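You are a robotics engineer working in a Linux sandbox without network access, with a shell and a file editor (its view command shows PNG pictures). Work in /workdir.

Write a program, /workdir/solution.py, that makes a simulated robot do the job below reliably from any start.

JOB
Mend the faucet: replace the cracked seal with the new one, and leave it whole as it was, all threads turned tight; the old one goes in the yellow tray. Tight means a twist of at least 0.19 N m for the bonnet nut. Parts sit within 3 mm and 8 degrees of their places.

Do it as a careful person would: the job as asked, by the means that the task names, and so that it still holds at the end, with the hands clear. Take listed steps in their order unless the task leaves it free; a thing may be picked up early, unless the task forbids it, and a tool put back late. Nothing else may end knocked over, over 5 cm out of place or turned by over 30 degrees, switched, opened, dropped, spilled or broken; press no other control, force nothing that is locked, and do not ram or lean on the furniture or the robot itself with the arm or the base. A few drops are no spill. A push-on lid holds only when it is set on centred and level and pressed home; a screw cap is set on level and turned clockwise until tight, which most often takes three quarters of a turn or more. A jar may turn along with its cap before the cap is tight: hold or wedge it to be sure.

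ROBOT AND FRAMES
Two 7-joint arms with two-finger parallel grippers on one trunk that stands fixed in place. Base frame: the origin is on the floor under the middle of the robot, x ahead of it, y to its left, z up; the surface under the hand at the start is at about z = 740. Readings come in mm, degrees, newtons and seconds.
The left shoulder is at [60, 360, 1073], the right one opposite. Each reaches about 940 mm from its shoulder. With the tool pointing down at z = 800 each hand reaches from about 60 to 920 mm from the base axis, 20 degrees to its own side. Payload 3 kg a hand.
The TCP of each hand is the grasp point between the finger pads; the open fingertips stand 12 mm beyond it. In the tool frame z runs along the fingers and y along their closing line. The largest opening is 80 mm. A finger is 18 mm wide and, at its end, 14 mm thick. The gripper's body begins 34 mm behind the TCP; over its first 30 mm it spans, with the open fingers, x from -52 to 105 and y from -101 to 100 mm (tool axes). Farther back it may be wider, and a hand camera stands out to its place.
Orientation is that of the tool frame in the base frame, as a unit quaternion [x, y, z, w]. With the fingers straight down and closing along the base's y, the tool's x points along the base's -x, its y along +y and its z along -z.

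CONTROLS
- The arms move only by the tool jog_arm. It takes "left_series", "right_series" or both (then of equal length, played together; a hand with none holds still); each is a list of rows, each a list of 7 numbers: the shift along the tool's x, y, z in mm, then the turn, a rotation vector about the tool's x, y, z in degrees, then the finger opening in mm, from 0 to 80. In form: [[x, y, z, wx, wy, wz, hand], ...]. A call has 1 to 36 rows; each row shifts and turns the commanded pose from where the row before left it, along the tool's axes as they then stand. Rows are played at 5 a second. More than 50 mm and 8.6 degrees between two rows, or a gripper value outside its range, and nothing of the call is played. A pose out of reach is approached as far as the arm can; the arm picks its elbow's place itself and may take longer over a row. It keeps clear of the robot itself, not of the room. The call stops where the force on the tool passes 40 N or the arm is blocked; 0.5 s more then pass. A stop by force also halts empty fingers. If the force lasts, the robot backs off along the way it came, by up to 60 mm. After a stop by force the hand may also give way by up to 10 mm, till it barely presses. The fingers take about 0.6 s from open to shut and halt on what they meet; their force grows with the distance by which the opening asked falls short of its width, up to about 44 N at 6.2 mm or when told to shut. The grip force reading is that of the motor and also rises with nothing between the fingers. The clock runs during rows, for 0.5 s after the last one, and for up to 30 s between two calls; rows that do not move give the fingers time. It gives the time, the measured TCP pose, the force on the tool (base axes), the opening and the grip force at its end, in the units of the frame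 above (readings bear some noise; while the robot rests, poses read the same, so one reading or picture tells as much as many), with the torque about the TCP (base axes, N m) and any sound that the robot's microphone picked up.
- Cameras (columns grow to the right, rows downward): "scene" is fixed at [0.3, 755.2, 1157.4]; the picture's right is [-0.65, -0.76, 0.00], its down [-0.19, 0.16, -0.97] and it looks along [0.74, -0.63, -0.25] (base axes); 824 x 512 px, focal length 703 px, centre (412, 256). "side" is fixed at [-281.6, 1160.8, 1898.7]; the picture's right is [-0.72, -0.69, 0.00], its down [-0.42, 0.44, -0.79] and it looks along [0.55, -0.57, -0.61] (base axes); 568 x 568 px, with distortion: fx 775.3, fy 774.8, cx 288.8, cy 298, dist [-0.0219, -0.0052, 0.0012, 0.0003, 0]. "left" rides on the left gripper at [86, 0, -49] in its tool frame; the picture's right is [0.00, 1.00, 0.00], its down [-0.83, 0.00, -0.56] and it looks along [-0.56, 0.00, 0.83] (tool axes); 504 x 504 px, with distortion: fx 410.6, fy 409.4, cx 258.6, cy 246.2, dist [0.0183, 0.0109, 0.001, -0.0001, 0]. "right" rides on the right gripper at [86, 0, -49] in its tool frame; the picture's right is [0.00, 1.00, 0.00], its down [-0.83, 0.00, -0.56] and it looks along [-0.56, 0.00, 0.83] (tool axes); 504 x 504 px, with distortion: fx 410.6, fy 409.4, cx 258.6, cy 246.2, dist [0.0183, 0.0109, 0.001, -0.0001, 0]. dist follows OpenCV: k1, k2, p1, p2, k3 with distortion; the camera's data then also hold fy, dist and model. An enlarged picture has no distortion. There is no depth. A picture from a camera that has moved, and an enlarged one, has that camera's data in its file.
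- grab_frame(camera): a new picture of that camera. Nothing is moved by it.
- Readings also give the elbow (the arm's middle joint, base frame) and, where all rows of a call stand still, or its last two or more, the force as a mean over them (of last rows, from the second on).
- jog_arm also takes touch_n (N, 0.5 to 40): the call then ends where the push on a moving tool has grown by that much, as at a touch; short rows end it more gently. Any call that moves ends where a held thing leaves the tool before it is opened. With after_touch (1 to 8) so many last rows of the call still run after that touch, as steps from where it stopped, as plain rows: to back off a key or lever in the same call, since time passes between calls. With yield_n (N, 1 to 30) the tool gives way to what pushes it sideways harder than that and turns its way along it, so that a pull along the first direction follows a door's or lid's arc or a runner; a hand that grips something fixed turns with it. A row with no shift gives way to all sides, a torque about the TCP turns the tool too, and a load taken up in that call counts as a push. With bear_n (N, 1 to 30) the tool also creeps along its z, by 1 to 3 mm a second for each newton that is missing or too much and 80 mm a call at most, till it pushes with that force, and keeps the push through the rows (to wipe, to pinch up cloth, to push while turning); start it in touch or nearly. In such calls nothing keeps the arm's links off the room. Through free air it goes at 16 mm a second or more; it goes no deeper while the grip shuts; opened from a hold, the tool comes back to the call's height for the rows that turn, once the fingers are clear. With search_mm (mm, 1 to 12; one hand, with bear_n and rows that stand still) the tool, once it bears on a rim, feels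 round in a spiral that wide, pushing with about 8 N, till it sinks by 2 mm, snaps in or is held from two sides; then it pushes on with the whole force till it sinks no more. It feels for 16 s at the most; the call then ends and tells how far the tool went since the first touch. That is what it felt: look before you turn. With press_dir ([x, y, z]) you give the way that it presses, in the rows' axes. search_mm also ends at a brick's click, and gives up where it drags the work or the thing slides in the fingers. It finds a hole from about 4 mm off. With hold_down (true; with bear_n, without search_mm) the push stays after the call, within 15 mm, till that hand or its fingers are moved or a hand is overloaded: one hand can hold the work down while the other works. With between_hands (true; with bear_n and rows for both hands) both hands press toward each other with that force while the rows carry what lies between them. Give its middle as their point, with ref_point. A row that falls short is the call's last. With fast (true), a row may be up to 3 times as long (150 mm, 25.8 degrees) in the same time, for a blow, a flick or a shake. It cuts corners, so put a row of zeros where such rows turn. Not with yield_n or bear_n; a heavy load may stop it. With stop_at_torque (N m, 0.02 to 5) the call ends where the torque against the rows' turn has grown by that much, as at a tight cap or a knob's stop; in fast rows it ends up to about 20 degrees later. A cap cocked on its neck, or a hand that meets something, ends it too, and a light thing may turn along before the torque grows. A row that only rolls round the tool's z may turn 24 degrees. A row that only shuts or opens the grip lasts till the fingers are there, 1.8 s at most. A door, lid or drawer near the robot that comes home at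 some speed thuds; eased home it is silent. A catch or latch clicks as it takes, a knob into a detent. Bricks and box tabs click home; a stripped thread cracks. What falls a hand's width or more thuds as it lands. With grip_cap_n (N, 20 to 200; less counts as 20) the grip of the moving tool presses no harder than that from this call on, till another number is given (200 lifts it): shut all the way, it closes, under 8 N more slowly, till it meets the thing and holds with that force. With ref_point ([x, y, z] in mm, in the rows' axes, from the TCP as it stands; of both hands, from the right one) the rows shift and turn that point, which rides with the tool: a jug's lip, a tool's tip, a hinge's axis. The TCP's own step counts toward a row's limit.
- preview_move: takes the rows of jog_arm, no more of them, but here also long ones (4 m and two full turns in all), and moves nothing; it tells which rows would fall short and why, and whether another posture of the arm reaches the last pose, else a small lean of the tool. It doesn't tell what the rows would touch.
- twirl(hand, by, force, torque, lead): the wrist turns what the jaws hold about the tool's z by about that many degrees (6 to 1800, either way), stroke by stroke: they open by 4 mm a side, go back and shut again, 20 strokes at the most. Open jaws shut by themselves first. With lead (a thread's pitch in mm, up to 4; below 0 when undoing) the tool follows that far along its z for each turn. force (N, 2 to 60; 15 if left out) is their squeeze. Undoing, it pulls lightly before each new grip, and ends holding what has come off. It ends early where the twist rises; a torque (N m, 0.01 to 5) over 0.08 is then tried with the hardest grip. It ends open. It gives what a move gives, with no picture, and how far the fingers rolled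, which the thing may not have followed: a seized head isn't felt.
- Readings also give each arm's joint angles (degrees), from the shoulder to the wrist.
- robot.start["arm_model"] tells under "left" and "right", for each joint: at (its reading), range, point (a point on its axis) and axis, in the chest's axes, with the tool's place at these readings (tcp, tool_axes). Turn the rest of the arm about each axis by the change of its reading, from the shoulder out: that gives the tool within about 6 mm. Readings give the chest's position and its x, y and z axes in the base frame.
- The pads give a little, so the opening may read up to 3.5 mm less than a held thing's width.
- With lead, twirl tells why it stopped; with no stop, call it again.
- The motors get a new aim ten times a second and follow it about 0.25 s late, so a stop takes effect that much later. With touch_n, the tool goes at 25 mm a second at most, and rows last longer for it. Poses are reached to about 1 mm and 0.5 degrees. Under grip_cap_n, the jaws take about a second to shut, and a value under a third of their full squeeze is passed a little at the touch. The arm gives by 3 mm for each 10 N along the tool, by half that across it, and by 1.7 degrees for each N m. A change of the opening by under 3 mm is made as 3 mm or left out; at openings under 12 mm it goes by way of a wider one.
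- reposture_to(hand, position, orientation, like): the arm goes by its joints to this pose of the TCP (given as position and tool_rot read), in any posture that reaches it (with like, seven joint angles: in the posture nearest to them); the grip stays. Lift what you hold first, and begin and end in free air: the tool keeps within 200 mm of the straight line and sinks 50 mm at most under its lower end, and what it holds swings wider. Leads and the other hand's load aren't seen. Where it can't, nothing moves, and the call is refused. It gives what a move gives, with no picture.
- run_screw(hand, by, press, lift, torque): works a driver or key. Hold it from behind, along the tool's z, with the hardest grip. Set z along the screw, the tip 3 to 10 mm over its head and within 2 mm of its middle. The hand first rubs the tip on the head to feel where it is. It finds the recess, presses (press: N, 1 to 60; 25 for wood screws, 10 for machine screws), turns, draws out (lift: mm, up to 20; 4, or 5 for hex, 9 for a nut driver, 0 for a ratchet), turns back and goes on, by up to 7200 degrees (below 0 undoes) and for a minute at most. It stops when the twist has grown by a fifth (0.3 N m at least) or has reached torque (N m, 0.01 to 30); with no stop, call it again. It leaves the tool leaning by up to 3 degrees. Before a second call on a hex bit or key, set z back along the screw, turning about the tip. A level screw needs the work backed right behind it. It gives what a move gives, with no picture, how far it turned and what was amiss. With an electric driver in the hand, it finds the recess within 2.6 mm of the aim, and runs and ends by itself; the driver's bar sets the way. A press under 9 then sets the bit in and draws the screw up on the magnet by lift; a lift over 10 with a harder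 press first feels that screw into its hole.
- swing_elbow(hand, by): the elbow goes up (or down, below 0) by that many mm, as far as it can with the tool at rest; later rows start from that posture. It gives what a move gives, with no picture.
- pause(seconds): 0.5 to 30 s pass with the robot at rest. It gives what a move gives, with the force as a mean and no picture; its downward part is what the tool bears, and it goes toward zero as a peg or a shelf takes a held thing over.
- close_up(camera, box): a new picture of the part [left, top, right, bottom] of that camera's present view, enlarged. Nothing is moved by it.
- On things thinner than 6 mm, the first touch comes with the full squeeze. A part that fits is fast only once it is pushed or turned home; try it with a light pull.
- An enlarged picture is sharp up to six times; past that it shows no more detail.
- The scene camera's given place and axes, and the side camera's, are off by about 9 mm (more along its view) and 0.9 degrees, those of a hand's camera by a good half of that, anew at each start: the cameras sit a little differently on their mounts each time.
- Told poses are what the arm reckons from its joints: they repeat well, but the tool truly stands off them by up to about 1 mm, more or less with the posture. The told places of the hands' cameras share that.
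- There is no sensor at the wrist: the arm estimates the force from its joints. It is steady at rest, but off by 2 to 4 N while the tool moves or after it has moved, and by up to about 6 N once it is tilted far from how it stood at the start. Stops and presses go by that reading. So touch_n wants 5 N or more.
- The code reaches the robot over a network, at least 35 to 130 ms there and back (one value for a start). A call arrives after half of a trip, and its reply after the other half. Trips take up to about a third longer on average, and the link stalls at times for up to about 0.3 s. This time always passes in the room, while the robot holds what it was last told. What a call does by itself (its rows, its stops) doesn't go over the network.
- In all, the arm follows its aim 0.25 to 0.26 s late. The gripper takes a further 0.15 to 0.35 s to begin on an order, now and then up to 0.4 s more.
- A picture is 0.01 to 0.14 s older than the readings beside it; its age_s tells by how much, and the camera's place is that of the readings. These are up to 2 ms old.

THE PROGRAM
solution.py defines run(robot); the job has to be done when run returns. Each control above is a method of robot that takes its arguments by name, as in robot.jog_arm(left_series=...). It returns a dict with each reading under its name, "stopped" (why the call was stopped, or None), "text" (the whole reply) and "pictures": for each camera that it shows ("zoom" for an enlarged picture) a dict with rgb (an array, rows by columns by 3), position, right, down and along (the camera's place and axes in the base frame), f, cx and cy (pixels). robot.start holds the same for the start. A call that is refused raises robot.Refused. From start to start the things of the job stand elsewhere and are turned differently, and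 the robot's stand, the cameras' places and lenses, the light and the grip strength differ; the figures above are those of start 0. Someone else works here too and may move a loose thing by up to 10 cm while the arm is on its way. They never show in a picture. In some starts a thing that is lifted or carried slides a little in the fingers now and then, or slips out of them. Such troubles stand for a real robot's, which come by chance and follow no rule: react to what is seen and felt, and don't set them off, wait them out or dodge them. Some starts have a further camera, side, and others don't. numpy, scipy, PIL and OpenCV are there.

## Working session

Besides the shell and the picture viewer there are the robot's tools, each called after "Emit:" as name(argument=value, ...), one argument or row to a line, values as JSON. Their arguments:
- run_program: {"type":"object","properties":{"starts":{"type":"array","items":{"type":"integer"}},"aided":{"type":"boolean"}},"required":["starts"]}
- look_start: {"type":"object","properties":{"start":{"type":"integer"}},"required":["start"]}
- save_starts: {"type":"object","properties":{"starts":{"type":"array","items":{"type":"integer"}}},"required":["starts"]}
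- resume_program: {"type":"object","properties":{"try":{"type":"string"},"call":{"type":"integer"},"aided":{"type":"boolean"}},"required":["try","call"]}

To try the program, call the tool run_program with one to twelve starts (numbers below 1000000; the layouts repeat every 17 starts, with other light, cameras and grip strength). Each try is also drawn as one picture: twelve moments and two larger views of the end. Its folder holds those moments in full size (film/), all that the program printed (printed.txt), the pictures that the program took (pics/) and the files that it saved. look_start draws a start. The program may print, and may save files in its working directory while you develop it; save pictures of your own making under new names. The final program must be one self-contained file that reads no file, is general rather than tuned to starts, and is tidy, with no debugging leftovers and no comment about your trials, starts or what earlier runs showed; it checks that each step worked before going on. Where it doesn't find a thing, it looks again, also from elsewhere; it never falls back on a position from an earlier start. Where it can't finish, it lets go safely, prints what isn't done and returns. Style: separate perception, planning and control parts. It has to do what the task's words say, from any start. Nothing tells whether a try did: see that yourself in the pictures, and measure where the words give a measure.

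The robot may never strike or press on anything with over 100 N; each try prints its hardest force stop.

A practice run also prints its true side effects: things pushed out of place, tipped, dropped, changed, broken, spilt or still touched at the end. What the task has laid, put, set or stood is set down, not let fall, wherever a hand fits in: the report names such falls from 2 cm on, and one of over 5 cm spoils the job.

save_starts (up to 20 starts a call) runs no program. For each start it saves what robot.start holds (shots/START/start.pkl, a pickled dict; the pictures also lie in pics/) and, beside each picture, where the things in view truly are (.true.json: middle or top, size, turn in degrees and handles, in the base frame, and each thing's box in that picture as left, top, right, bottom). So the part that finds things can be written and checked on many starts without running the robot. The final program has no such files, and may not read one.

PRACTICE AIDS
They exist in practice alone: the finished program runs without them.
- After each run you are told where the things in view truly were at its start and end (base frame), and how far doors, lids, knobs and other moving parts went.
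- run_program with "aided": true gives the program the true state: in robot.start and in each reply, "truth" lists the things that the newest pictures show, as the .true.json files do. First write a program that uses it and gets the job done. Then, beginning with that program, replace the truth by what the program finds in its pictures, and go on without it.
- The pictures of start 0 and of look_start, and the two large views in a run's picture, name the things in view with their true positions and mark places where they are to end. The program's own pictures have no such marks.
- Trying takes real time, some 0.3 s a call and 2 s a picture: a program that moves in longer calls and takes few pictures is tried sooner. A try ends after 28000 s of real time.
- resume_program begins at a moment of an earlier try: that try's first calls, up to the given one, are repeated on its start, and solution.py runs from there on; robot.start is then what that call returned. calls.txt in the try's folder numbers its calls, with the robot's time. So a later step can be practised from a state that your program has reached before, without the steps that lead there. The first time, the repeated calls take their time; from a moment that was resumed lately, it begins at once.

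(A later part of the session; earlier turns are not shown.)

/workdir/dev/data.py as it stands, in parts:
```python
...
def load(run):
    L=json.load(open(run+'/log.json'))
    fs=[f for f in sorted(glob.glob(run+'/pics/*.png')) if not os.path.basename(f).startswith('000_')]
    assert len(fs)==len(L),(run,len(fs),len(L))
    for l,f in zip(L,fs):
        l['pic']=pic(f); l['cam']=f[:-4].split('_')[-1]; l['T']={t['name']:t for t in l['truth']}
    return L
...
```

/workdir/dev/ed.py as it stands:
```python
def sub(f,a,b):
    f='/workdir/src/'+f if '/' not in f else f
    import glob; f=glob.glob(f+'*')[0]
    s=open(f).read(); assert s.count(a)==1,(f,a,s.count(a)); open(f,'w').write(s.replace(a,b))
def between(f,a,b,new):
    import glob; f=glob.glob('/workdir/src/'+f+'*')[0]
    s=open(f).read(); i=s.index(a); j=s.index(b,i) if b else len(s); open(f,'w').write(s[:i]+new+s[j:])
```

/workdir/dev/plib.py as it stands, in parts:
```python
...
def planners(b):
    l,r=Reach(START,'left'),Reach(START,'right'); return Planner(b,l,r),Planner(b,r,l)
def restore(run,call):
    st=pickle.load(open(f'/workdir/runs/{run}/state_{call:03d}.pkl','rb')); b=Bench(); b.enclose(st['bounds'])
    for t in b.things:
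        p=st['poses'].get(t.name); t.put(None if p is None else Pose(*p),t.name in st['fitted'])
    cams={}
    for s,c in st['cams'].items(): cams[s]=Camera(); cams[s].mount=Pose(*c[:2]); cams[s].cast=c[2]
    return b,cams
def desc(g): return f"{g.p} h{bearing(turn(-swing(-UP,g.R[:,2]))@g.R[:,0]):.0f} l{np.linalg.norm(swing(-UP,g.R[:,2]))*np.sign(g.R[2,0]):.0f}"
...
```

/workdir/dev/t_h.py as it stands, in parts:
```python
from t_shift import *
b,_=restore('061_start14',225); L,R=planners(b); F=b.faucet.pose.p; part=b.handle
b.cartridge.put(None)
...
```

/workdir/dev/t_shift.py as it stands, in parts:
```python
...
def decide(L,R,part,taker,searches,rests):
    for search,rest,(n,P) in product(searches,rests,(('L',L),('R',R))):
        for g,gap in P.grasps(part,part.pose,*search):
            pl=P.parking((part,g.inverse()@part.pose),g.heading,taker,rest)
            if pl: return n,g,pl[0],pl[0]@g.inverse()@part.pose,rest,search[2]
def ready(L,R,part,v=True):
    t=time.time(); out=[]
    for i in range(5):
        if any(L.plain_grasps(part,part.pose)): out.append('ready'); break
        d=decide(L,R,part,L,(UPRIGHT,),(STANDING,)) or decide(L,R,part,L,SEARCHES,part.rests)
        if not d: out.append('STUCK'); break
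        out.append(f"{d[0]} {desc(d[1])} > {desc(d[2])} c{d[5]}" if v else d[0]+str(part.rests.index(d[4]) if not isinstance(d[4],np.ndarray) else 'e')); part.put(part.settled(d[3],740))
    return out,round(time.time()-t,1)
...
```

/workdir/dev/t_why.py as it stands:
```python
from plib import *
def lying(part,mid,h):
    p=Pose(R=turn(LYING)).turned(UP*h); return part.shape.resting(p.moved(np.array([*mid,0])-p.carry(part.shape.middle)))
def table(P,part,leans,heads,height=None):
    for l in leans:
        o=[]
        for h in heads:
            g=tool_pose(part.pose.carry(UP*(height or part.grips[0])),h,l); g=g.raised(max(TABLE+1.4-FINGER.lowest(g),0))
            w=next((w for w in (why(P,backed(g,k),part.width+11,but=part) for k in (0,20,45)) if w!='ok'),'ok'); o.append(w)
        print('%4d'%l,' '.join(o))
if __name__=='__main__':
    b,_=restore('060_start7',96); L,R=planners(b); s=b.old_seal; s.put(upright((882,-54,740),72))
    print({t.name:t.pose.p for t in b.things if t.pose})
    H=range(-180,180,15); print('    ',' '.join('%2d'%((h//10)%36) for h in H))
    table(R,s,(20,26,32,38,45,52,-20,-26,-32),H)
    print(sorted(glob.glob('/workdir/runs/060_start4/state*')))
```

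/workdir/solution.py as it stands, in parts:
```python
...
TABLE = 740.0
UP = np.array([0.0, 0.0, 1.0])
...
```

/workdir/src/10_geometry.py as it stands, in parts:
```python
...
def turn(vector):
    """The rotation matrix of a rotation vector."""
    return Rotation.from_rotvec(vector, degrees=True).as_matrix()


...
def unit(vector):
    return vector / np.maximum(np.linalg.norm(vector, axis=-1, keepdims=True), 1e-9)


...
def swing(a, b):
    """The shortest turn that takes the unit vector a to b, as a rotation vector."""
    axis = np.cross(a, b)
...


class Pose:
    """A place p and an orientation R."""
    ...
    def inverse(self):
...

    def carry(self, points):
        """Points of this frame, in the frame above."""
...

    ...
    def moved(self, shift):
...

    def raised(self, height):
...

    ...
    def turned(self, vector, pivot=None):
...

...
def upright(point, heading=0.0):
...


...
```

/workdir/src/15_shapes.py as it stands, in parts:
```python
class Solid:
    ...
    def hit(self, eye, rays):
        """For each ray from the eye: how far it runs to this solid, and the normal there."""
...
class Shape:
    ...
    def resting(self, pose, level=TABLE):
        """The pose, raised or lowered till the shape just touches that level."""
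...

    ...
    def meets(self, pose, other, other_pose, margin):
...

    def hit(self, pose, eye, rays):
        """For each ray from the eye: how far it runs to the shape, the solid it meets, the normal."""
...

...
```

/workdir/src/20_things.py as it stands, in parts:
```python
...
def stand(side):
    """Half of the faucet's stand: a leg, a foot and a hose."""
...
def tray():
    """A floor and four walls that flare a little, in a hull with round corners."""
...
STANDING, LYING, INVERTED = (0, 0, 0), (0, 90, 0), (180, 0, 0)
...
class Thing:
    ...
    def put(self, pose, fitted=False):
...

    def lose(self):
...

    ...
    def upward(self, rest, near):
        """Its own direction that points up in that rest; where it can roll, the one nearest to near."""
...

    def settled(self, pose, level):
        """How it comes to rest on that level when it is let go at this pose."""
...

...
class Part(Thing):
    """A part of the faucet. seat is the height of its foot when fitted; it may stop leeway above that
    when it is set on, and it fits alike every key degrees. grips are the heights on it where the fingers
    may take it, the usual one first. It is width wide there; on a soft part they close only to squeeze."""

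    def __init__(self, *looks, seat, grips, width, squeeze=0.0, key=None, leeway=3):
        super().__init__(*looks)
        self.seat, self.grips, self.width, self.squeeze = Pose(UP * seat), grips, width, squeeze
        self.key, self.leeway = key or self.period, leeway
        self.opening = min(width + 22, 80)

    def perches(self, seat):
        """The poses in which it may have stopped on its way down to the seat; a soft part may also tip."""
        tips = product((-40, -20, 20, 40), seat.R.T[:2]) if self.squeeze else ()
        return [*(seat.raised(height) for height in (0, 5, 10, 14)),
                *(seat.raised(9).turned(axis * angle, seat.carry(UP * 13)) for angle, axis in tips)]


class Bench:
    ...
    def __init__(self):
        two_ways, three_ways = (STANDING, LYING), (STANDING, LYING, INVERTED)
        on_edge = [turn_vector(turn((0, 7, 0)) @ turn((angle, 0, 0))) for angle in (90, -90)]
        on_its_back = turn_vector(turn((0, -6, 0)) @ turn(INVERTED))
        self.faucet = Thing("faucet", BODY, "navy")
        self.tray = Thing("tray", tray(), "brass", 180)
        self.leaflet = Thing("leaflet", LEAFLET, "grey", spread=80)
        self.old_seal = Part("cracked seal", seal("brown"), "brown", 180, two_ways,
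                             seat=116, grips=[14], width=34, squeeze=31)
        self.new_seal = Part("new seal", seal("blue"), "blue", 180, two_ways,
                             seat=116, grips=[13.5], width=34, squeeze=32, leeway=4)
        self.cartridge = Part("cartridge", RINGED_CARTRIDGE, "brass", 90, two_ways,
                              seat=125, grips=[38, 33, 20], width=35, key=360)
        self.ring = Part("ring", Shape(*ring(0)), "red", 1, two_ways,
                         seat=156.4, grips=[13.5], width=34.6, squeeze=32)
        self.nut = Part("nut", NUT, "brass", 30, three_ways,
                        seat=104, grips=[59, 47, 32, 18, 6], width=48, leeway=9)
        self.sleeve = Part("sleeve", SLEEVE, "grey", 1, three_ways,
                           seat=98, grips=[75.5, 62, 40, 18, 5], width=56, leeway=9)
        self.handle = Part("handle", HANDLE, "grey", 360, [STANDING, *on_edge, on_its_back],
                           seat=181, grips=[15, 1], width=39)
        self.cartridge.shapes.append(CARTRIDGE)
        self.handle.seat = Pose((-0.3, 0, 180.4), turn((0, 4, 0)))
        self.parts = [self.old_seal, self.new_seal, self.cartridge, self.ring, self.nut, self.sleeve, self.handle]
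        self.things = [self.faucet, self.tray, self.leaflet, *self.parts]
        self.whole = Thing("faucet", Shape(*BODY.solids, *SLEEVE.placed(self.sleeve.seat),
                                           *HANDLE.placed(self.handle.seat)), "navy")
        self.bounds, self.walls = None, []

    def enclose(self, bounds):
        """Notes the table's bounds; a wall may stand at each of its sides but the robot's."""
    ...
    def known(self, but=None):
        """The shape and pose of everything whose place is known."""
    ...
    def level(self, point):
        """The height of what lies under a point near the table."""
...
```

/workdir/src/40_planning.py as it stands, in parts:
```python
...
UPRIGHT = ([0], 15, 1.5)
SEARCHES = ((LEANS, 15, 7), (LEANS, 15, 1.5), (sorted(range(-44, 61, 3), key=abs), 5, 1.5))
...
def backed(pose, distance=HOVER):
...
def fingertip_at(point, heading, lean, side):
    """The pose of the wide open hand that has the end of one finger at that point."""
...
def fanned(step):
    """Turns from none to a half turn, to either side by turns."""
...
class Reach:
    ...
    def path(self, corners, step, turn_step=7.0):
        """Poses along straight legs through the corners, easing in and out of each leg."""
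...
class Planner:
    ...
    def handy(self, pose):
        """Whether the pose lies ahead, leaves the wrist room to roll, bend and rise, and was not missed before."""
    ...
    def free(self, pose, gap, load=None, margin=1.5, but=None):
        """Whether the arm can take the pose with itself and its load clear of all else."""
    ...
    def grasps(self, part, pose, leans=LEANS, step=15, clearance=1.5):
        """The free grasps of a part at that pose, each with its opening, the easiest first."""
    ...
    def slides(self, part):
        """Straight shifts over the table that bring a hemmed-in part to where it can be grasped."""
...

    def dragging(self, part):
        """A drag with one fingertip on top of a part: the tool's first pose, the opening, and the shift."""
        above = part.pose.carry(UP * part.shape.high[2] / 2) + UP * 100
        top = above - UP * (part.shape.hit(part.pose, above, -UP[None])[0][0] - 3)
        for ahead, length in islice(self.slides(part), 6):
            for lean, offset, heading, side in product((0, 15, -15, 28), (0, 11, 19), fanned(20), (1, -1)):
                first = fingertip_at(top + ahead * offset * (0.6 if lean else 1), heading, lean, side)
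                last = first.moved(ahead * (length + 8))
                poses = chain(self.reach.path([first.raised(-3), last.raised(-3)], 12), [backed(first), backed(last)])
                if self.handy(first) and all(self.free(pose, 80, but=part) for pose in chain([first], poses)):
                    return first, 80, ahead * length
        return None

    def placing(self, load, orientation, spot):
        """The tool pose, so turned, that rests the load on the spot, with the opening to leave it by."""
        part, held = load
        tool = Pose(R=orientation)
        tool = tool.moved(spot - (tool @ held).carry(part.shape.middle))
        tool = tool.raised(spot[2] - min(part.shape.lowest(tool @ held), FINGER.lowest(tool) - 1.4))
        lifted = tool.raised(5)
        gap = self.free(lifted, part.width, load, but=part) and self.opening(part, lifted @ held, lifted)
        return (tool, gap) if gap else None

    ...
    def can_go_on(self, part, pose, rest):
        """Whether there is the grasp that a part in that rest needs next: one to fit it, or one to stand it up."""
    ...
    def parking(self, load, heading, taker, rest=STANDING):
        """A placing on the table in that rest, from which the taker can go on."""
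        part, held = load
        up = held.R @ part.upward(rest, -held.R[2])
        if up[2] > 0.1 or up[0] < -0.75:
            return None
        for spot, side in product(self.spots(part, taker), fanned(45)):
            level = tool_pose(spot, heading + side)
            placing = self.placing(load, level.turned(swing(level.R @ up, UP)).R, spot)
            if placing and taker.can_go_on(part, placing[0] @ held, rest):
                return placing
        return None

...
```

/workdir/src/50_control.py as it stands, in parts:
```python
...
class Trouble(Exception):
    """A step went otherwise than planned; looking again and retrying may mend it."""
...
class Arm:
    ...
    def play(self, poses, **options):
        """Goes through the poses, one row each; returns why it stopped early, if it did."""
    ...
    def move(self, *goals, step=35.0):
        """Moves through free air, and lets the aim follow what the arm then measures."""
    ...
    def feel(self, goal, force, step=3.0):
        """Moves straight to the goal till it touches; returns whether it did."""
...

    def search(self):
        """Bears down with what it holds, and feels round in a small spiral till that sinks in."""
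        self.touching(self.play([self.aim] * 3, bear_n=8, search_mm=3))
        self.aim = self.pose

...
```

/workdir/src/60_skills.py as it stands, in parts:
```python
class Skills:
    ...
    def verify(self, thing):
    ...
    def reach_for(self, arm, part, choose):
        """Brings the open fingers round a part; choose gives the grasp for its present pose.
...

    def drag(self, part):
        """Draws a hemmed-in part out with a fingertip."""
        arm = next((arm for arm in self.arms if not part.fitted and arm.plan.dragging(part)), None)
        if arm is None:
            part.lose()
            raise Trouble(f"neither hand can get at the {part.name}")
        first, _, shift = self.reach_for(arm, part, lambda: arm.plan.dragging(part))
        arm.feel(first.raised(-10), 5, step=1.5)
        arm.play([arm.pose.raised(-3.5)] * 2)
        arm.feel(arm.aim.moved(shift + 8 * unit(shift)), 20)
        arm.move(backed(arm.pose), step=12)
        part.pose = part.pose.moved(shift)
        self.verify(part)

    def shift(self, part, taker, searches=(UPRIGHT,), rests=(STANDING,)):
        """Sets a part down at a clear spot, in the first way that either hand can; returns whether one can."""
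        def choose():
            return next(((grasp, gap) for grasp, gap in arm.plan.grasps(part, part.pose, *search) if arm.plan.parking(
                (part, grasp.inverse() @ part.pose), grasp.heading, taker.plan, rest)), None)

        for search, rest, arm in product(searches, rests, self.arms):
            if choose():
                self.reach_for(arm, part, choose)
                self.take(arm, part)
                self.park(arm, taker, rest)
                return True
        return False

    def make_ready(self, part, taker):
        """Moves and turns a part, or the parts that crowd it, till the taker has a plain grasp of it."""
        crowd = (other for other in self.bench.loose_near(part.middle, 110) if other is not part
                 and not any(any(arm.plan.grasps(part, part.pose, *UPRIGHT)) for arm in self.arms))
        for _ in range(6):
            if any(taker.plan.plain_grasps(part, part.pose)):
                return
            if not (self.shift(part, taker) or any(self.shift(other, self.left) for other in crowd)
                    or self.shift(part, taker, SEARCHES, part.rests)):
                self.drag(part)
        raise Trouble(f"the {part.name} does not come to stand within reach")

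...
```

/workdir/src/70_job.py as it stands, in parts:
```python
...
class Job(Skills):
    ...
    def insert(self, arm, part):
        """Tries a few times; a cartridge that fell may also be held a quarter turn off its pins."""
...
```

```bash
cd /workdir; python3 - <<'EOF'
import sys; sys.path.insert(0,'dev')
from ed import *
sub('40_','''        """A placing on the table in that rest, from which the taker can go on."""
        part, held = load
        up = held.R @ part.upward(rest, -held.R[2])
''','''        """A placing on the table in that rest, or leaning toward it, from which the taker can go on."""
        part, held = load
        up = held.R @ part.upward(rest, -held.R[2])
        if rest is STANDING and up[2] > -0.85:
            up = turn(unit(swing(up, -UP)) * part.rights_itself) @ up
''')
sub('40_','''taker.can_go_on(part, placing[0] @ held, rest):''','''taker.can_go_on(part, part.settled(placing[0] @ held, TABLE), rest):''')
sub('20_','''    may take it, the usual one first. It is width wide there; on a soft part they close only to squeeze."""

    def __init__(self, *looks, seat, grips, width, squeeze=0.0, key=None, leeway=3):''','''    may take it, the usual one first. It is width wide there; on a soft part they close only to squeeze.
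    Set down with a lean of up to rights_itself degrees, it still comes to stand."""

    def __init__(self, *looks, seat, grips, width, squeeze=0.0, key=None, leeway=3, rights_itself=0):''')
sub('20_','''        self.key, self.leeway = key or self.period, leeway
''','''        self.key, self.leeway, self.rights_itself = key or self.period, leeway, rights_itself
''')
sub('20_','''seat=181, grips=[15, 1], width=39)''','''seat=181, grips=[15, 2], width=39, rights_itself=32)''')
EOF
cd dev; cat > t_h2.py <<'EOF'
from t_shift import *
rng=np.random.default_rng(3)
for k in range(12):
    b,_=restore('061_start14',225); L,R=planners(b); F=b.faucet.pose.p; part=b.handle; b.cartridge.put(None)
    rest=part.rests[1+k%3]
    for _ in range(100):
        mid=F[:2]+rng.uniform((-300,-250),(-50,200)); p=Pose(R=turn(rest)).turned(UP*rng.uniform(0,360)); p=part.shape.resting(p.moved(np.array([*mid,0])-p.carry(part.shape.middle)))
        if not any(part.shape.meets(p,*o,0) for o in b.known(but=part)): break
    part.put(p); print(np.round(rest),np.round(mid-F[:2]),ready(L,R,part,False),flush=True)
EOF
python3 t_h2.py; ls ../runs | grep -E 'start(1|18)$'
```

```text
[90.  5. -5.] [-154. -208.] (['L0', 'ready'], 0.1)
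[-90.   5.   5.] [-180. -178.] (['L0', 'ready'], 0.1)
[180.  -0.   9.] [-192.   14.] (['Le', 'Le', 'Le', 'Le', 'Le'], 19.6)
[90.  5. -5.] [ -61. -122.] (['STUCK'], 3.4)
[-90.   5.   5.] [-126. -118.] (['Le', 'L0', 'ready'], 0.7)
[180.  -0.   9.] [ -57. -116.] (['Le', 'Le', 'Le', 'Le', 'Le'], 14.0)
[90.  5. -5.] [-107. -236.] (['L0', 'ready'], 0.1)
[-90.   5.   5.] [-206. -209.] (['L0', 'ready'], 0.1)
[180.  -0.   9.] [ -67. -157.] (['Le', 'Le', 'Le', 'Le', 'Le'], 14.9)
[90.  5. -5.] [-225.   84.] (['L0', 'ready'], 0.1)
[-90.   5.   5.] [-245.  123.] (['R0', 'ready'], 0.1)
[180.  -0.   9.] [-129.  119.] (['Le', 'Le', 'Le', 'Le', 'Le'], 12.7)
035_start1
036_start18
039_start1
040_start1
041_start1
042_start1
043_start1
044_start1
045_start1
046_start1
```

```bash
cd /workdir/dev; cat > t_h3.py <<'EOF'
from t_shift import *
b,_=restore('061_start14',225); L,R=planners(b); F=b.faucet.pose.p; part=b.handle; b.cartridge.put(None)
rest=part.rests[3]
p=Pose(R=turn(rest)).turned(UP*40); p=part.shape.resting(p.moved(np.array([*(F[:2]+(-192,14)),0])-p.carry(part.shape.middle))); part.put(p)
for i in range(3):
    d=decide(L,R,part,L,(UPRIGHT,),(STANDING,)) or decide(L,R,part,L,SEARCHES,part.rests)
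    print(d[0],desc(d[1]),'>',desc(d[2]),np.round(d[4]),d[5],d[3].R[2]); part.put(part.settled(d[3],740))
part.put(p)
for g,gap in L.grasps(part,p):
    held=g.inverse()@p
    print(desc(g),np.round(held.p),[np.round(held.R@part.upward(r,-held.R[2]),2).tolist() for r in part.rests[1:3]],[bool(L.parking((part,held),g.heading,L,r)) for r in part.rests[1:3]])
EOF
python3 t_h3.py | head -50
```

```text
L [451.2 110.4 753.4] h40 l0 > [482.3 141.7 753.4] h40 l-0 [180.  -0.   9.] 7 [ 0.1  0.  -1. ]
L [482.3 141.7 753.4] h40 l0 > [482.3 141.7 753.4] h40 l0 [180.  -0.   9.] 7 [ 0.1  0.  -1. ]
L [482.3 141.7 753.4] h40 l0 > [482.3 141.7 753.4] h40 l0 [180.  -0.   9.] 7 [ 0.1  0.  -1. ]
[451.2 110.4 753.4] h40 l0 [ -2.  -0. -13.] [[-0.12, 0.99, 0.01], [-0.12, -0.99, 0.01]] [False, False]
[451.2 110.4 753.4] h-140 l0 [  2.   0. -13.] [[0.12, -0.99, 0.01], [0.12, 0.99, 0.01]] [False, False]
[451.2 110.4 755.8] h40 l20 [  2.  -0. -10.] [[-0.12, 0.99, -0.03], [-0.12, -0.99, -0.03]] [False, False]
[451.2 110.4 755.8] h-140 l20 [ 5.  0. -9.] [[0.11, -0.99, 0.05], [0.11, 0.99, 0.05]] [False, False]
[451.2 110.4 756.4] h40 l35 [ 4. -0. -9.] [[-0.11, 0.99, -0.06], [-0.11, -0.99, -0.06]] [False, False]
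[451.2 110.4 756.4] h-140 l35 [ 7.  0. -7.] [[0.09, -0.99, 0.08], [0.09, 0.99, 0.08]] [False, False]
[451.2 110.4 755.8] h40 l-20 [-5. -0. -9.] [[-0.11, 0.99, 0.05], [-0.11, -0.99, 0.05]] [False, False]
[451.2 110.4 756.2] h-140 l45 [ 8.  0. -6.] [[0.08, -0.99, 0.09], [0.08, 0.99, 0.09]] [False, False]
[450.1 109.6 764.1] h130 l0 [ 0. -0. -2.] [[-0.99, -0.12, 0.01], [0.99, -0.12, 0.01]] [False, False]
[450.1 109.6 764.1] h40 l0 [-0.  0. -2.] [[-0.12, 0.99, 0.01], [-0.12, -0.99, 0.01]] [False, False]
[450.1 109.6 764.1] h-140 l0 [ 0.  0. -2.] [[0.12, -0.99, 0.01], [0.12, 0.99, 0.01]] [False, False]
[450.1 109.6 764.1] h-50 l0 [-0.  0. -2.] [[0.99, 0.12, 0.01], [-0.99, 0.12, 0.01]] [False, False]
[450.1 109.6 764.1] h40 l20 [ 0. -0. -2.] [[-0.12, 0.99, -0.03], [-0.12, -0.99, -0.03]] [False, False]
[450.1 109.6 764.1] h-140 l20 [ 1.  0. -2.] [[0.11, -0.99, 0.05], [0.11, 0.99, 0.05]] [False, False]
[450.1 109.6 764.1] h40 l35 [ 1.  0. -2.] [[-0.11, 0.99, -0.06], [-0.11, -0.99, -0.06]] [False, False]
[450.1 109.6 764.1] h-140 l35 [ 1.  0. -2.] [[0.09, -0.99, 0.08], [0.09, 0.99, 0.08]] [False, False]
[450.1 109.6 764.1] h40 l-20 [-1. -0. -2.] [[-0.11, 0.99, 0.05], [-0.11, -0.99, 0.05]] [False, False]
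[450.1 109.6 764.1] h-140 l45 [ 2.  0. -1.] [[0.08, -0.99, 0.09], [0.08, 0.99, 0.09]] [False, False]
[450.1 109.6 764.1] h40 l-30 [-1.  0. -2.] [[-0.1, 0.99, 0.07], [-0.1, -0.99, 0.07]] [False, False]
[450.1 109.6 764.1] h-140 l52 [ 2.  0. -1.] [[0.06, -0.99, 0.1], [0.06, 0.99, 0.1]] [False, False]
```

```bash
cd /workdir/dev; sed -i 's/grips=\[15, 2\], width=39/grips=[15, 0], width=39/' ../src/20_things.py; python3 t_h2.py; cat x_wiggle.py | head -60; for r in 043 044 045 046; do echo == $r; grep -v '^ *$' ../runs/${r}_start1/printed.txt | tail -14 | cut -c1-170; done
```

```text
[90.  5. -5.] [-154. -208.] (['L0', 'ready'], 0.1)
[-90.   5.   5.] [-180. -178.] (['L0', 'ready'], 0.1)
[180.  -0.   9.] [-192.   14.] (['Le', 'Le', 'Le', 'Le', 'Le'], 19.7)
[90.  5. -5.] [ -61. -122.] (['STUCK'], 2.9)
[-90.   5.   5.] [-126. -118.] (['Le', 'L0', 'ready'], 0.5)
[180.  -0.   9.] [ -57. -116.] (['Le', 'Le', 'Le', 'Le', 'Le'], 14.8)
[90.  5. -5.] [-107. -236.] (['L0', 'ready'], 0.1)
[-90.   5.   5.] [-206. -209.] (['L0', 'ready'], 0.1)
[180.  -0.   9.] [ -67. -157.] (['Le', 'Le', 'Le', 'Le', 'Le'], 20.1)
[90.  5. -5.] [-225.   84.] (['L0', 'ready'], 0.1)
[-90.   5.   5.] [-245.  123.] (['R0', 'ready'], 0.1)
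[180.  -0.   9.] [-129.  119.] (['Le', 'Le', 'Le', 'Le', 'Le'], 14.6)

def xwig(name,offsets,tip):
  def f(job):
    arm=job.left; part=getattr(job.bench,name)
    for dx,dy,spin,amp in offsets:
        if not arm.load or arm.load[1].tilt<176 or abs(arm.load[1].p[2]-13.5)>2.5 and name=='new_seal':
            _persist(job,job.pick,part)
        arm.load=part,arm.load[1]@upright((0,0,0),spin)
        seating=arm.plan.seating(arm.load); entry=tip+5
        job.go(arm,seating.raised(entry+4)); job.check_hold(arm)
        seating=arm.plan.seating(arm.load); s0=seating; seating=seating@Pose((dx,dy,0))
        arm.move(seating.raised(entry),step=4); arm.move(seating.raised(tip+1.5),step=2)
        k=np.arange(1,37)
        path=[seating@Pose((amp*np.sin(2*np.pi*i/7.2),0.6*amp*np.sin(2*np.pi*i/12),-(tip+1.5-4*i/36))) for i in k]
        arm.play(path); z1=v3(s0.local(arm.pose.p)); w1=arm.width
        arm.feel(seating.raised(tip-5 if name=='new_seal' else -1),7,step=1.5)
        print('WIG',dx,dy,spin,amp,z1,w1,v3(s0.local(arm.pose.p)),arm.width)
        arm.move(arm.aim.at_height(seating.p[2]+entry+4),step=3)
        try: job.check_hold(arm)
        except Trouble as e: print(e); job.put_aside(arm)
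        if arm.load and (arm.load[1].tilt<176 or abs(arm.load[1].p[2]-13.5)>2.5 and name=='new_seal'): job.put_aside(arm)
        if arm.load: arm.load=part,arm.load[1]@upright((0,0,0),-spin)
    raise SystemExit
  return f
HOOK['put_on new seal']=xwig('new_seal',[(0,0,0,0),(1,0,0,0),(-1,0,0,0),(0,1,0,0),(0,-1,0,0),(1.5,0,0,1.5),(-1.5,0,0,1.5),(0,1.2,0,1.5),(0,-1.2,0,1.5),(2.2,0,0,1.5),(-2.2,0,0,1.5)],14.5)
HOOK['put_on cartridge']=xwig('cartridge',[(0,0,0,0),(1,0,0,0),(-1,0,0,0),(0,1,0,0),(0,-1,0,0),(1.5,0,0,1.5),(-1.5,0,0,1.5),(0,1.2,0,1.5),(0,-1.2,0,1.5),(2.2,0,0,1.5),(-2.2,0,0,1.5)],5.5)
== 043
STEP put_on new seal c0 t396 cpu1
   TRUE [757.0, 20.0, 745.0] 62.0 0 tcp (757.6 19.3 800.7) F [-0.3, 0.4, -0.4]
  5 feel l (-0.7 0.7 11.9)>(-0.2 0.6 6.4) h0 l0 w0.0 touch
   TRUE [757.0, 20.0, 745.0] 62.0 0 tcp (758.8 19.6 762.4) F [-0.4, -0.7, -0.8]
   TRUE [758.0, 20.0, 745.0] 62.0 0 tcp (770.3 19.0 762.5) F [-4.2, -1.1, 2.8]
   TRUE [758.0, 20.0, 745.0] 62.0 1 tcp (782.7 19.8 761.8) F [0.4, -0.7, -1.5]
   TRUE [758.0, 20.0, 745.0] 62.0 1 tcp (794.9 19.7 763.1) F [-0.1, -1.0, -1.6]
   TRUE [758.0, 20.0, 745.0] 62.0 1 tcp (794.8 19.0 803.0) F [-0.9, -2.0, -1.7]
Stopped: probe over. Not done: put on the new seal, put on the cartridge, put on the ring, put on the nut, put on the sleeve, put on the handle, see that the cracked seal
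END calls 15 t426 cpu4 elbow-340.9
== 044
STEP put_on new seal c0 t396 cpu2
   TRUE [757.0, 20.0, 745.0] 62.0 0 [741.0, 750.0] tcp (755.7 19.4 800.6) F [0.2, 0.3, -0.2]
  5 feel l (-0.3 0.5 11.5)>(-0.3 0.0 6.6) h0 l0 w0.0 touch
   TRUE [757.0, 20.0, 745.0] 62.0 0 [741.0, 750.0] tcp (756.7 19.0 762.6) F [0.0, 0.6, -0.5]
   TRUE [758.0, 20.0, 745.0] 62.0 0 [741.0, 750.0] tcp (756.8 19.0 762.6) F [-2.0, 1.0, 6.6]
   TRUE [758.0, 20.0, 745.0] 62.0 0 [741.0, 750.0] tcp (762.7 18.1 762.5) F [-8.1, 2.5, 7.4]
   TRUE [759.0, 20.0, 745.0] 62.0 1 [740.0, 750.0] tcp (771.1 17.6 762.7) F [-9.3, 0.0, 7.8]
   TRUE [759.0, 20.0, 745.0] 62.0 3 [740.0, 751.0] tcp (781.4 18.0 762.6) F [-9.0, 1.5, 7.2]
   TRUE [759.0, 20.0, 745.0] 62.0 3 [740.0, 751.0] tcp (792.7 19.5 759.7) F [-0.2, -1.2, -1.4]
   TRUE [759.0, 20.0, 745.0] 62.0 3 [740.0, 751.0] tcp (792.6 18.9 799.0) F [-0.5, 0.1, -2.3]
Stopped: probe over. Not done: put on the new seal, put on the cartridge, put on the ring, put on the nut, put on the sleeve, put on the handle, see that the cracked seal
END calls 19 t429 cpu5 elbow-340.9
== 045
None
   TRUE [758.0, 20.0, 746.0] 62.0 1 [741.0, 750.0] tcp (782.3 19.9 758.3) F [6.1, -1.1, -3.5]
None
   TRUE [758.0, 20.0, 746.0] 62.0 2 [741.0, 751.0] tcp (779.1 18.9 764.0) F [0.6, -0.6, -1.1]
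None
   TRUE [758.0, 20.0, 746.0] 62.0 2 [741.0, 751.0] tcp (769.4 19.1 769.3) F [-0.7, -0.4, -1.9]
None
   TRUE [758.0, 20.0, 746.0] 62.0 2 [741.0, 751.0] tcp (758.2 19.5 772.9) F [12.2, -3.7, -6.7]
None
   TRUE [758.0, 20.0, 746.0] 62.0 2 [741.0, 751.0] tcp (757.9 20.2 778.4) F [8.8, -1.2, -5.2]
   TRUE [758.0, 20.0, 746.0] 62.0 2 [741.0, 751.0] tcp (763.3 18.8 781.1) F [0.4, -1.3, -1.4]
   TRUE [758.0, 20.0, 746.0] 62.0 2 [741.0, 751.0] tcp (763.8 19.6 812.0) F [0.5, -1.2, -1.4]
Stopped: probe over. Not done: put on the new seal, put on the cartridge, put on the ring, put on the nut, put on the sleeve, put on the handle, see that the cracked seal
END calls 23 t432 cpu5 elbow-340.9
== 046
   STOPPED 10 stopped in row 6 (left hand): the force on the tool passed its limit at 41 N (th
  10 feel l (-16.4 -0.1 -0.5)>(-15.4 -0.4 -0.6) h180 l0 w79.9 touch
   TRUE [758.0, 20.0, 746.0] 62.0 1 [741.0, 750.0] tcp (735.1 -28.9 753.0) F [-3.6, 2.1, 2.1]
   TRUE [759.0, 20.0, 746.0] 62.0 1 [741.0, 750.0] tcp (732.9 -28.9 792.6) F [-0.5, -0.6, -1.3]
   TRUE [759.0, 20.0, 746.0] 62.0 1 [741.0, 750.0] tcp (753.6 18.7 801.6) F [0.2, -1.1, -0.4]
  19 feel l (2.1 0.9 12.7)>(1.9 1.6 10.2) h0 l5 w0.0 touch
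   TRUE [759.0, 20.0, 746.0] 62.0 1 [741.0, 750.0] tcp (754.9 20.6 766.2) F [6.0, -2.1, -0.1]
   TRUE [759.0, 20.0, 746.0] 62.0 1 [741.0, 750.0] tcp (755.5 20.3 766.8) F [6.3, -0.7, 3.7]
   TRUE [759.0, 20.0, 746.0] 62.0 1 [741.0, 750.0] tcp (761.5 19.2 763.7) F [0.1, -0.5, -0.2]
   TRUE [759.0, 20.0, 746.0] 62.0 1 [741.0, 750.0] tcp (769.6 19.1 764.7) F [0.3, -0.1, -1.5]
   TRUE [759.0, 20.0, 746.0] 62.0 1 [741.0, 750.0] tcp (779.6 19.4 764.8) F [-0.4, -0.8, -1.3]
   TRUE [759.0, 20.0, 746.0] 62.0 1 [741.0, 750.0] tcp (779.2 19.3 805.2) F [-0.8, -0.7, -2.4]
Stopped: probe over. Not done: put on the new seal, put on the cartridge, put on the ring, put on the nut, put on the sleeve, put on the handle, see that the cracked seal
END calls 31 t448 cpu8 elbow-340.9
```

```bash
cd /workdir; ls runs/046_start1/pics runs/044_start1/pics runs/035_start1/pics runs/036_start18/pics| tr '\n' ' ' | cut -c1-1800; cat dev/x_hose.py; cat dev/x_tip.py | head -40; ls runs/041_start1 runs/042_start1
```

```text
def probe(job):
    b=job.bench; arm=job.left; F=b.faucet.pose
    goal=tool_pose(F.carry((28,-120,15.5)),0,15)
    job.go(arm,goal.raised(40),0); arm.grip(0)
    arm.feel(goal,6,step=1.5); print(S.last['text']); arm.look()
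    arm.move(goal.raised(40))
    raise Trouble('probe over')
HOOK['put_on new seal']=probe

def probe(job):
    b=job.bench; arm=job.left; F=b.faucet.pose; seal=b.new_seal
    b.leaflet.pose=upright((909.8,277.3,740),-4.6); seal.pose=upright((757,18.5,740),62)
    def where():
        arm.look(); t=TR['new seal']; print('   TRUE',t['centre'],t['yaw'],t['tilt'],t['foot_top_z'],'tcp',v3(arm.pose.p),'F',S.last['left_ft_force'])
    goal=fingertip_at(np.array((757-28.5,18.5,740)),180,0,1)
    job.go(arm,goal.raised(40),80); where()
    arm.move(goal.raised(15),step=8)
    arm.feel(goal,7,step=1.5); where()
    for d in (6,12,22):
        arm.feel(goal.moved((d,0,0)),25,step=1); where()
    arm.move(arm.aim.moved((-3,0,40))); where()
    c=np.array(TR['new seal']['centre'])+(0,-1,0); seal.pose=upright((c[0],c[1],740),62)
    goal=tool_pose((c[0]-6,c[1],762),0,5)
    job.go(arm,goal.raised(40),0); arm.grip(0); where()
    arm.move(goal.raised(6),step=8)
    arm.feel(goal.raised(-6),7,step=1.5); where()
    a=arm.aim
    for k,(dx,dz,lean) in enumerate(((0,-3,5),(8,-3,8),(16,-3,11),(26,-2.5,15))):
        arm.play(arm.reach.path([arm.aim,tool_pose(a.p+(dx,0,dz),0,lean)],2,2)); where()
    arm.move(arm.aim.raised(40)); where()
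    raise Trouble('probe over')
HOOK['put_on new seal']=probe
runs/041_start1:
calls.txt
film.png
log.json
printed.txt
solution.py
state_025.pkl
state_041.pkl
state_056.pkl
state_086.pkl
state_100.pkl
state_119.pkl

runs/042_start1:
calls.txt
film.png
log.json
printed.txt
solution.py
state_000.pklls: cannot access 'runs/046_start1/pics': No such file or directory
ls: cannot access 'runs/044_start1/pics': No such file or directory
ls: cannot access 'runs/035_start1/pics': No such file or directory
ls: cannot access 'runs/036_start18/pics': No such file or directory
```

```bash
cd /workdir; ls shots/1 shots/1/pics shots | tr '\n' ' ' | cut -c1-600; echo; python3 -c "
import json
for f in ('shots/1/pics/000_left.true.json',):
    d=json.load(open(f)); 
    for t in (d if isinstance(d,list) else d.get('things',d)): print(t)
" | cut -c1-330; df -h /workdir | tail -1; du -sh runs; grep -v '^ *$' runs/046_start1/printed.txt | head -14 | cut -c1-170
```

```text
shots: 0 1 10 11 12 13 14 15 16 2 3 4 5 6 7 8 9  shots/1: pics start.pkl  shots/1/pics: 000_left.json 000_left.png 000_left.true.json 000_right.json 000_right.png 000_right.true.json 000_scene.json 000_scene.png 000_scene.true.json 000_side.json 000_side.png 000_side.true.json 

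{'name': 'new seal', 'centre': [757.0, 20.0, 745.0], 'size': [34.0, 34.0, 9.0], 'yaw': 62.0, 'tilt': 0, 'foot_top_z': [741.0, 750.0], 'box': [26, 209, 57, 237]}
{'name': 'faucet handle', 'centre': [670.0, 57.0, 936.0], 'size': [112.0, 40.0, 35.0], 'yaw': -90.0, 'tilt': 4, 'foot_top_z': [914.0, 958.0], 'box': [-1, 255, 21, 278]}
{'name': 'trim sleeve', 'centre': [670.0, 20.0, 879.0], 'size': [56.0, 56.0, 81.0], 'yaw': -90.0, 'tilt': 0, 'foot_top_z': [838.0, 919.0], 'box': [-1, 193, 1, 212]}
{'name': 'scrap', 'top': [599.0, -276.0, 744.0], 'size': [124.0, 94.0], 'yaw': 130.0}
{'name': 'yellow tray', 'centre': [599.0, -276.0, 752.0], 'size': [130.0, 100.0, 25.0], 'yaw': 130.0, 'tilt': 0, 'foot_top_z': [740.0, 765.0]}
{'name': 'faucet leaflet', 'centre': [906.0, 277.0, 873.0], 'size': [420.0, 193.0, 265.0], 'yaw': -95.0, 'tilt': 0, 'foot_top_z': [740.0, 1005.0], 'box': [41, 247, 458, 508]}
/dev/vda        252G  2.8G   79G   4% /
1.3G	runs
STEP put_on new seal c0 t396 cpu2
   TRUE [757.0, 20.0, 745.0] 62.0 0 [741.0, 750.0] tcp (727.5 -28.4 793.1) F [-0.4, -1.7, 0.4]
  4 feel l (0.2 0.3 15.0)>(0.1 0.4 -0.9) h180 l0 w79.9
   TRUE [757.0, 20.0, 745.0] 62.0 0 [741.0, 750.0] tcp (728.6 -28.1 752.7) F [1.1, 1.1, -0.1]
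  6 feel l (-5.9 0.4 -0.9)>(-2.0 0.1 -0.6) h180 l0 w79.9
   TRUE [757.0, 20.0, 746.0] 62.0 0 [741.0, 750.0] tcp (732.5 -28.4 753.0) F [-7.1, 2.3, 0.2]
  8 feel l (-8.0 0.1 -0.6)>(-6.4 -0.1 -0.5) h180 l0 w79.9
   TRUE [758.0, 20.0, 746.0] 62.0 1 [741.0, 750.0] tcp (734.1 -28.6 753.1) F [-22.8, 7.0, 5.9]
   STOPPED 10 stopped in row 6 (left hand): the force on the tool passed its limit at 41 N (th
  10 feel l (-16.4 -0.1 -0.5)>(-15.4 -0.4 -0.6) h180 l0 w79.9 touch
   TRUE [758.0, 20.0, 746.0] 62.0 1 [741.0, 750.0] tcp (735.1 -28.9 753.0) F [-3.6, 2.1, 2.1]
   TRUE [759.0, 20.0, 746.0] 62.0 1 [741.0, 750.0] tcp (732.9 -28.9 792.6) F [-0.5, -0.6, -1.3]
   TRUE [759.0, 20.0, 746.0] 62.0 1 [741.0, 750.0] tcp (753.6 18.7 801.6) F [0.2, -1.1, -0.4]
  19 feel l (2.1 0.9 12.7)>(1.9 1.6 10.2) h0 l5 w0.0 touch
```

Emit:
look_start(
  start=1,
)

```text
time_s: 0.0
left_position: [590.5, 280.3, 1119.3]
left_tool_rot: [0.0, 1.0, 0.0, 0.0]
left_ft_force: [0.1, 0.0, 0.1]
left_torque: [-0.02, 0.0, 0.0]
left_finger_gap: 79.9
left_grip_force: 0.1
left_joint angles: [5.7, -3.8, 2.8, 115.8, 0.2, 68.0, 8.4]
left_elbow: [120.0, 350.1, 1394.0]
right_position: [569.6, -294.1, 1170.7]
right_tool_rot: [0.001, 1.0, 0.001, 0.0]
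right_ft_force: [-0.1, 0.0, 0.0]
right_torque: [0.0, 0.0, -0.01]
right_finger_gap: 79.9
right_grip_force: 0.0
right_joint angles: [4.0, -8.8, 3.2, 113.8, 0.5, 74.9, 7.1]
right_elbow: [92.8, -353.0, 1397.9]
chest position: [0.0, 0.0, 1072.8]
chest axes: [[1.0, 0.0, 0.0], [0.0, 1.0, 0.0], [0.0, 0.0, 1.0]]
pictures: runs/062_start1/pics/000_scene.png, runs/062_start1/pics/000_right.png, runs/062_start1/pics/000_left.png, runs/062_start1/pics/000_side.png
```

```bash
cd /workdir; python3 - <<'EOF'
from PIL import Image
import json
o=Image.new('RGB',(1500,500))
for k,c in enumerate(('left','scene','side')):
    im=Image.open(f'shots/1/pics/000_{c}.png'); d=json.load(open(f'shots/1/pics/000_{c}.true.json')); d=d if isinstance(d,list) else d['things']
    b=[t for t in d if t['name']=='new seal']
    if not b or 'box' not in b[0]: continue
    b=b[0]['box']; cx,cy=(b[0]+b[2])/2,(b[1]+b[3])/2; h=45
    o.paste(im.crop((cx-h,cy-h,cx+h,cy+h)).resize((500,500),Image.LANCZOS),(500*k,0))
o.save('v/a.png')
EOF
```

```text
(no output)
```

View /workdir/v/a.png

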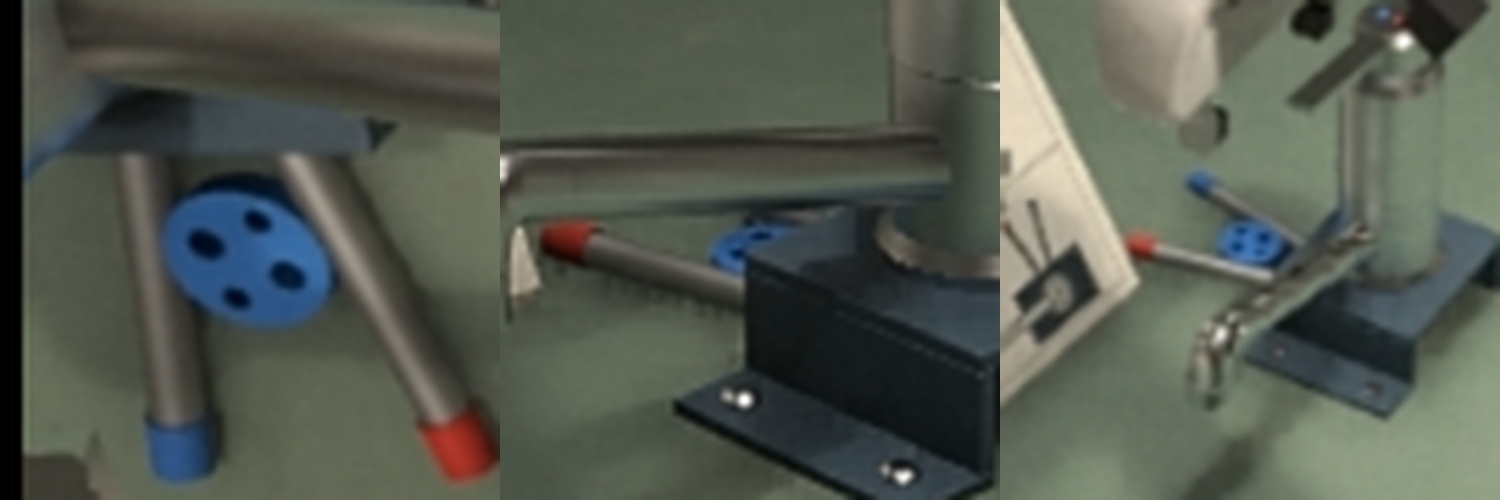

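```bash
cd /workdir/dev; python3 - <<'EOF'
from ed import *
between('40_','    def dragging(self, part):','    def placing(self','''    def stroke(self, part):
        """A stroke of one fingertip that shifts a part, from behind it or else dipping onto its top:
        the tool's first pose, the opening, the shift and the dip."""
        above = part.pose.carry(UP * part.shape.high[2] / 2) + UP * 100
        top = above - UP * (part.shape.hit(part.pose, above, -UP[None])[0][0] - 3)
        foot = top * (1, 1, 0) + UP * (self.bench.level(top) + 2)
        for ahead, length in islice(self.slides(part), 6):
            rear = ((part.pose.carry(part.shape.corners) - top) @ ahead).min()
            starts = [(foot + ahead * (rear - 12), 0, 0),
                      *((top + ahead * offset * (0.6 if lean else 1), lean, 3)
                        for lean, offset in product((0, 15, -15, 28), (0, 11, 19)))]
            for (point, lean, dip), heading, side in product(starts, fanned(20), (1, -1)):
                first = fingertip_at(point, heading, lean, side)
                last = first.moved(ahead * (length + 8))
                way = [*self.reach.path([first.raised(-dip), last.raised(-dip)], 12), backed(first), backed(last)]
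                if self.handy(first) and self.free(first, 80) and all(self.free(pose, 80, but=part) for pose in way):
                    return first, 80, ahead * length, dip
        return None

''')
between('60_','    def drag(self, part):','    def shift(self','''    def dislodge(self, part):
        """Works a hemmed-in part out with a fingertip."""
        arm = next((arm for arm in self.arms if not part.fitted and arm.plan.stroke(part)), None)
        if arm is None:
            part.lose()
            raise Trouble(f"neither hand can get at the {part.name}")
        first, _, shift, dip = self.reach_for(arm, part, lambda: arm.plan.stroke(part))
        if dip:
            arm.feel(first.raised(-10), 5, step=1.5)
            arm.play([arm.pose.raised(-dip - 0.5)] * 2)
        arm.shove(shift + 8 * unit(shift))
        part.pose = part.pose.moved(unit(shift) * min((arm.pose.p - first.p) @ unit(shift) - 3, np.linalg.norm(shift)))
        arm.move(backed(arm.pose), step=12)
        self.verify(part)

''')
sub('60_','self.drag(part)','self.dislodge(part)')
sub('50_','''    def search(self):
''','''    def shove(self, shift):
        """Goes on by the shift for as long as what is in the way yields. The aim leads the tool by a few
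        millimetres only, which bounds the force and gives a wedged soft part time to creep."""
        goal, ahead, left = self.aim.moved(shift), unit(shift), np.inf
        while 1.5 < (goal.p - self.pose.p) @ ahead < left - 0.2:
            left = (goal.p - self.pose.p) @ ahead
            if self.play([goal.moved(ahead * min(8 - left, 0))] * 30):
                return

    def search(self):
''')
EOF
cat > t_l1.py <<'EOF'
from t_shift import *
b,_=restore('061_start14',225); 
for t in b.things: t.put(None)
b.faucet.put(upright((670,20,740),90)); b.leaflet.put(upright((909.8,277.3,740),-4.6)); b.tray.put(upright((599,-276,740),130)); b.enclose(np.array([(220,-630),(1020,670)]))
L,R=planners(b); s=b.new_seal
for x,y in ((757,20),(756,19),(758,21),(756,21.2)):
    s.put(upright((x,y,740),62)); t=time.time(); print(ready(L,R,s),[(a.round(1),l) for a,l in islice(L.slides(s),3)])
    for P in (L,R):
        r=P.stroke(s); print(r and (desc(r[0]),r[2:]),round(time.time()-t))
for x in range(795,850,8):
    s.put(upright((x,20,740),62)); print(x,ready(L,R,s))
EOF
python3 t_l1.py; python3 t_h3.py | sed -n '1,3p;12,60p' | cut -c1-150 | grep -E '^L|^R|h130|h-50'
```

```text
(['STUCK'], 11.3) []
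None 13
None 13
(['STUCK'], 11.8) []
None 13
None 14
(['STUCK'], 11.7) []
None 13
None 14
(['STUCK'], 11.5) []
None 13
None 14
795 (['STUCK'], 8.7)
803 (['STUCK'], 8.0)
811 (['STUCK'], 7.7)
819 (['STUCK'], 7.8)
827 (['STUCK'], 7.8)
835 (['R [835.   20.  756.2] h70 l46 > [490.   30.  756.3] h160 l46 c1.5', 'ready'], 4.2)
843 (['R [843.   20.  756.1] h65 l49 > [490.   30.  756.1] h155 l49 c1.5', 'ready'], 3.9)
R [450.  109.4 766.1] h-50 l60 > [471.8 123.  759.6] h-95 l-31 [-90.   5.   5.] 7 [-0.1 -1.   0. ]
L [471.8 123.  759.6] h81 l0 > [412.5 217.6 755.4] h81 l58 [0 0 0] 1.5 [-0.1 -0.5  0.8]
L [413.9 226.3 755. ] h178 l0 > [473.9 166.3 755. ] h178 l0 [0 0 0] 1.5 [ 0. -0.  1.]
[450.  109.4 766.1] h130 l0 [0. 0. 0.] [[-0.99, -0.12, 0.01], [0.99, -0.12, 0.01]] [False, False]
[450.  109.4 766.1] h-50 l0 [0. 0. 0.] [[0.99, 0.12, 0.01], [-0.99, 0.12, 0.01]] [False, False]
```

```bash
cd /workdir/dev; cat > t_l1b.py <<'EOF'
from t_shift import *
b,_=restore('061_start14',225); 
for t in b.things: t.put(None)
b.faucet.put(upright((670,20,740),90)); b.leaflet.put(upright((909.8,277.3,740),-4.6)); b.tray.put(upright((599,-276,740),130)); b.enclose(np.array([(220,-630),(1020,670)]))
L,R=planners(b); s=b.new_seal
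for y in eval(sys.argv[1]):
    o=[]
    for x in (820,828,836,844,852,860,870,880):
        s.put(upright((x,y,740),62)); 
        if any(s.shape.meets(s.pose,*k,-1) for k in b.known(but=s)): o.append('  xx '); continue
        o.append('%2d/%2d'%tuple(len(list(P.grasps(s,s.pose,range(10,61,5),10,1.5))) for P in (L,R)))
    print('%4d'%y,' '.join(o),flush=True)
EOF
python3 t_l1b.py '(35,20,5)' > /tmp/r1.txt & python3 t_l1b.py '(-10,-25,-40)' > /tmp/r2.txt; wait; cat /tmp/r1.txt /tmp/r2.txt
```

```text
  35   xx   0/ 0  0/ 0  0/ 0  0/ 0  0/ 0  0/ 0  0/ 0
  20  0/ 0  0/ 0  0/ 2  0/ 0  0/ 1  0/ 0  0/ 0  0/ 0
   5   xx   0/ 3  0/ 3  0/ 3  0/ 1  0/ 0  0/ 0  0/ 0
 -10   xx    xx   0/ 2  0/ 1  0/ 1  0/ 1  0/ 0  0/ 0
 -25   xx    xx   0/ 1  0/ 1  0/ 0  0/ 2  0/ 0  0/ 0
 -40  0/10  0/ 8  0/ 8  0/ 2  0/ 5  0/ 4  0/ 1  0/ 0
```

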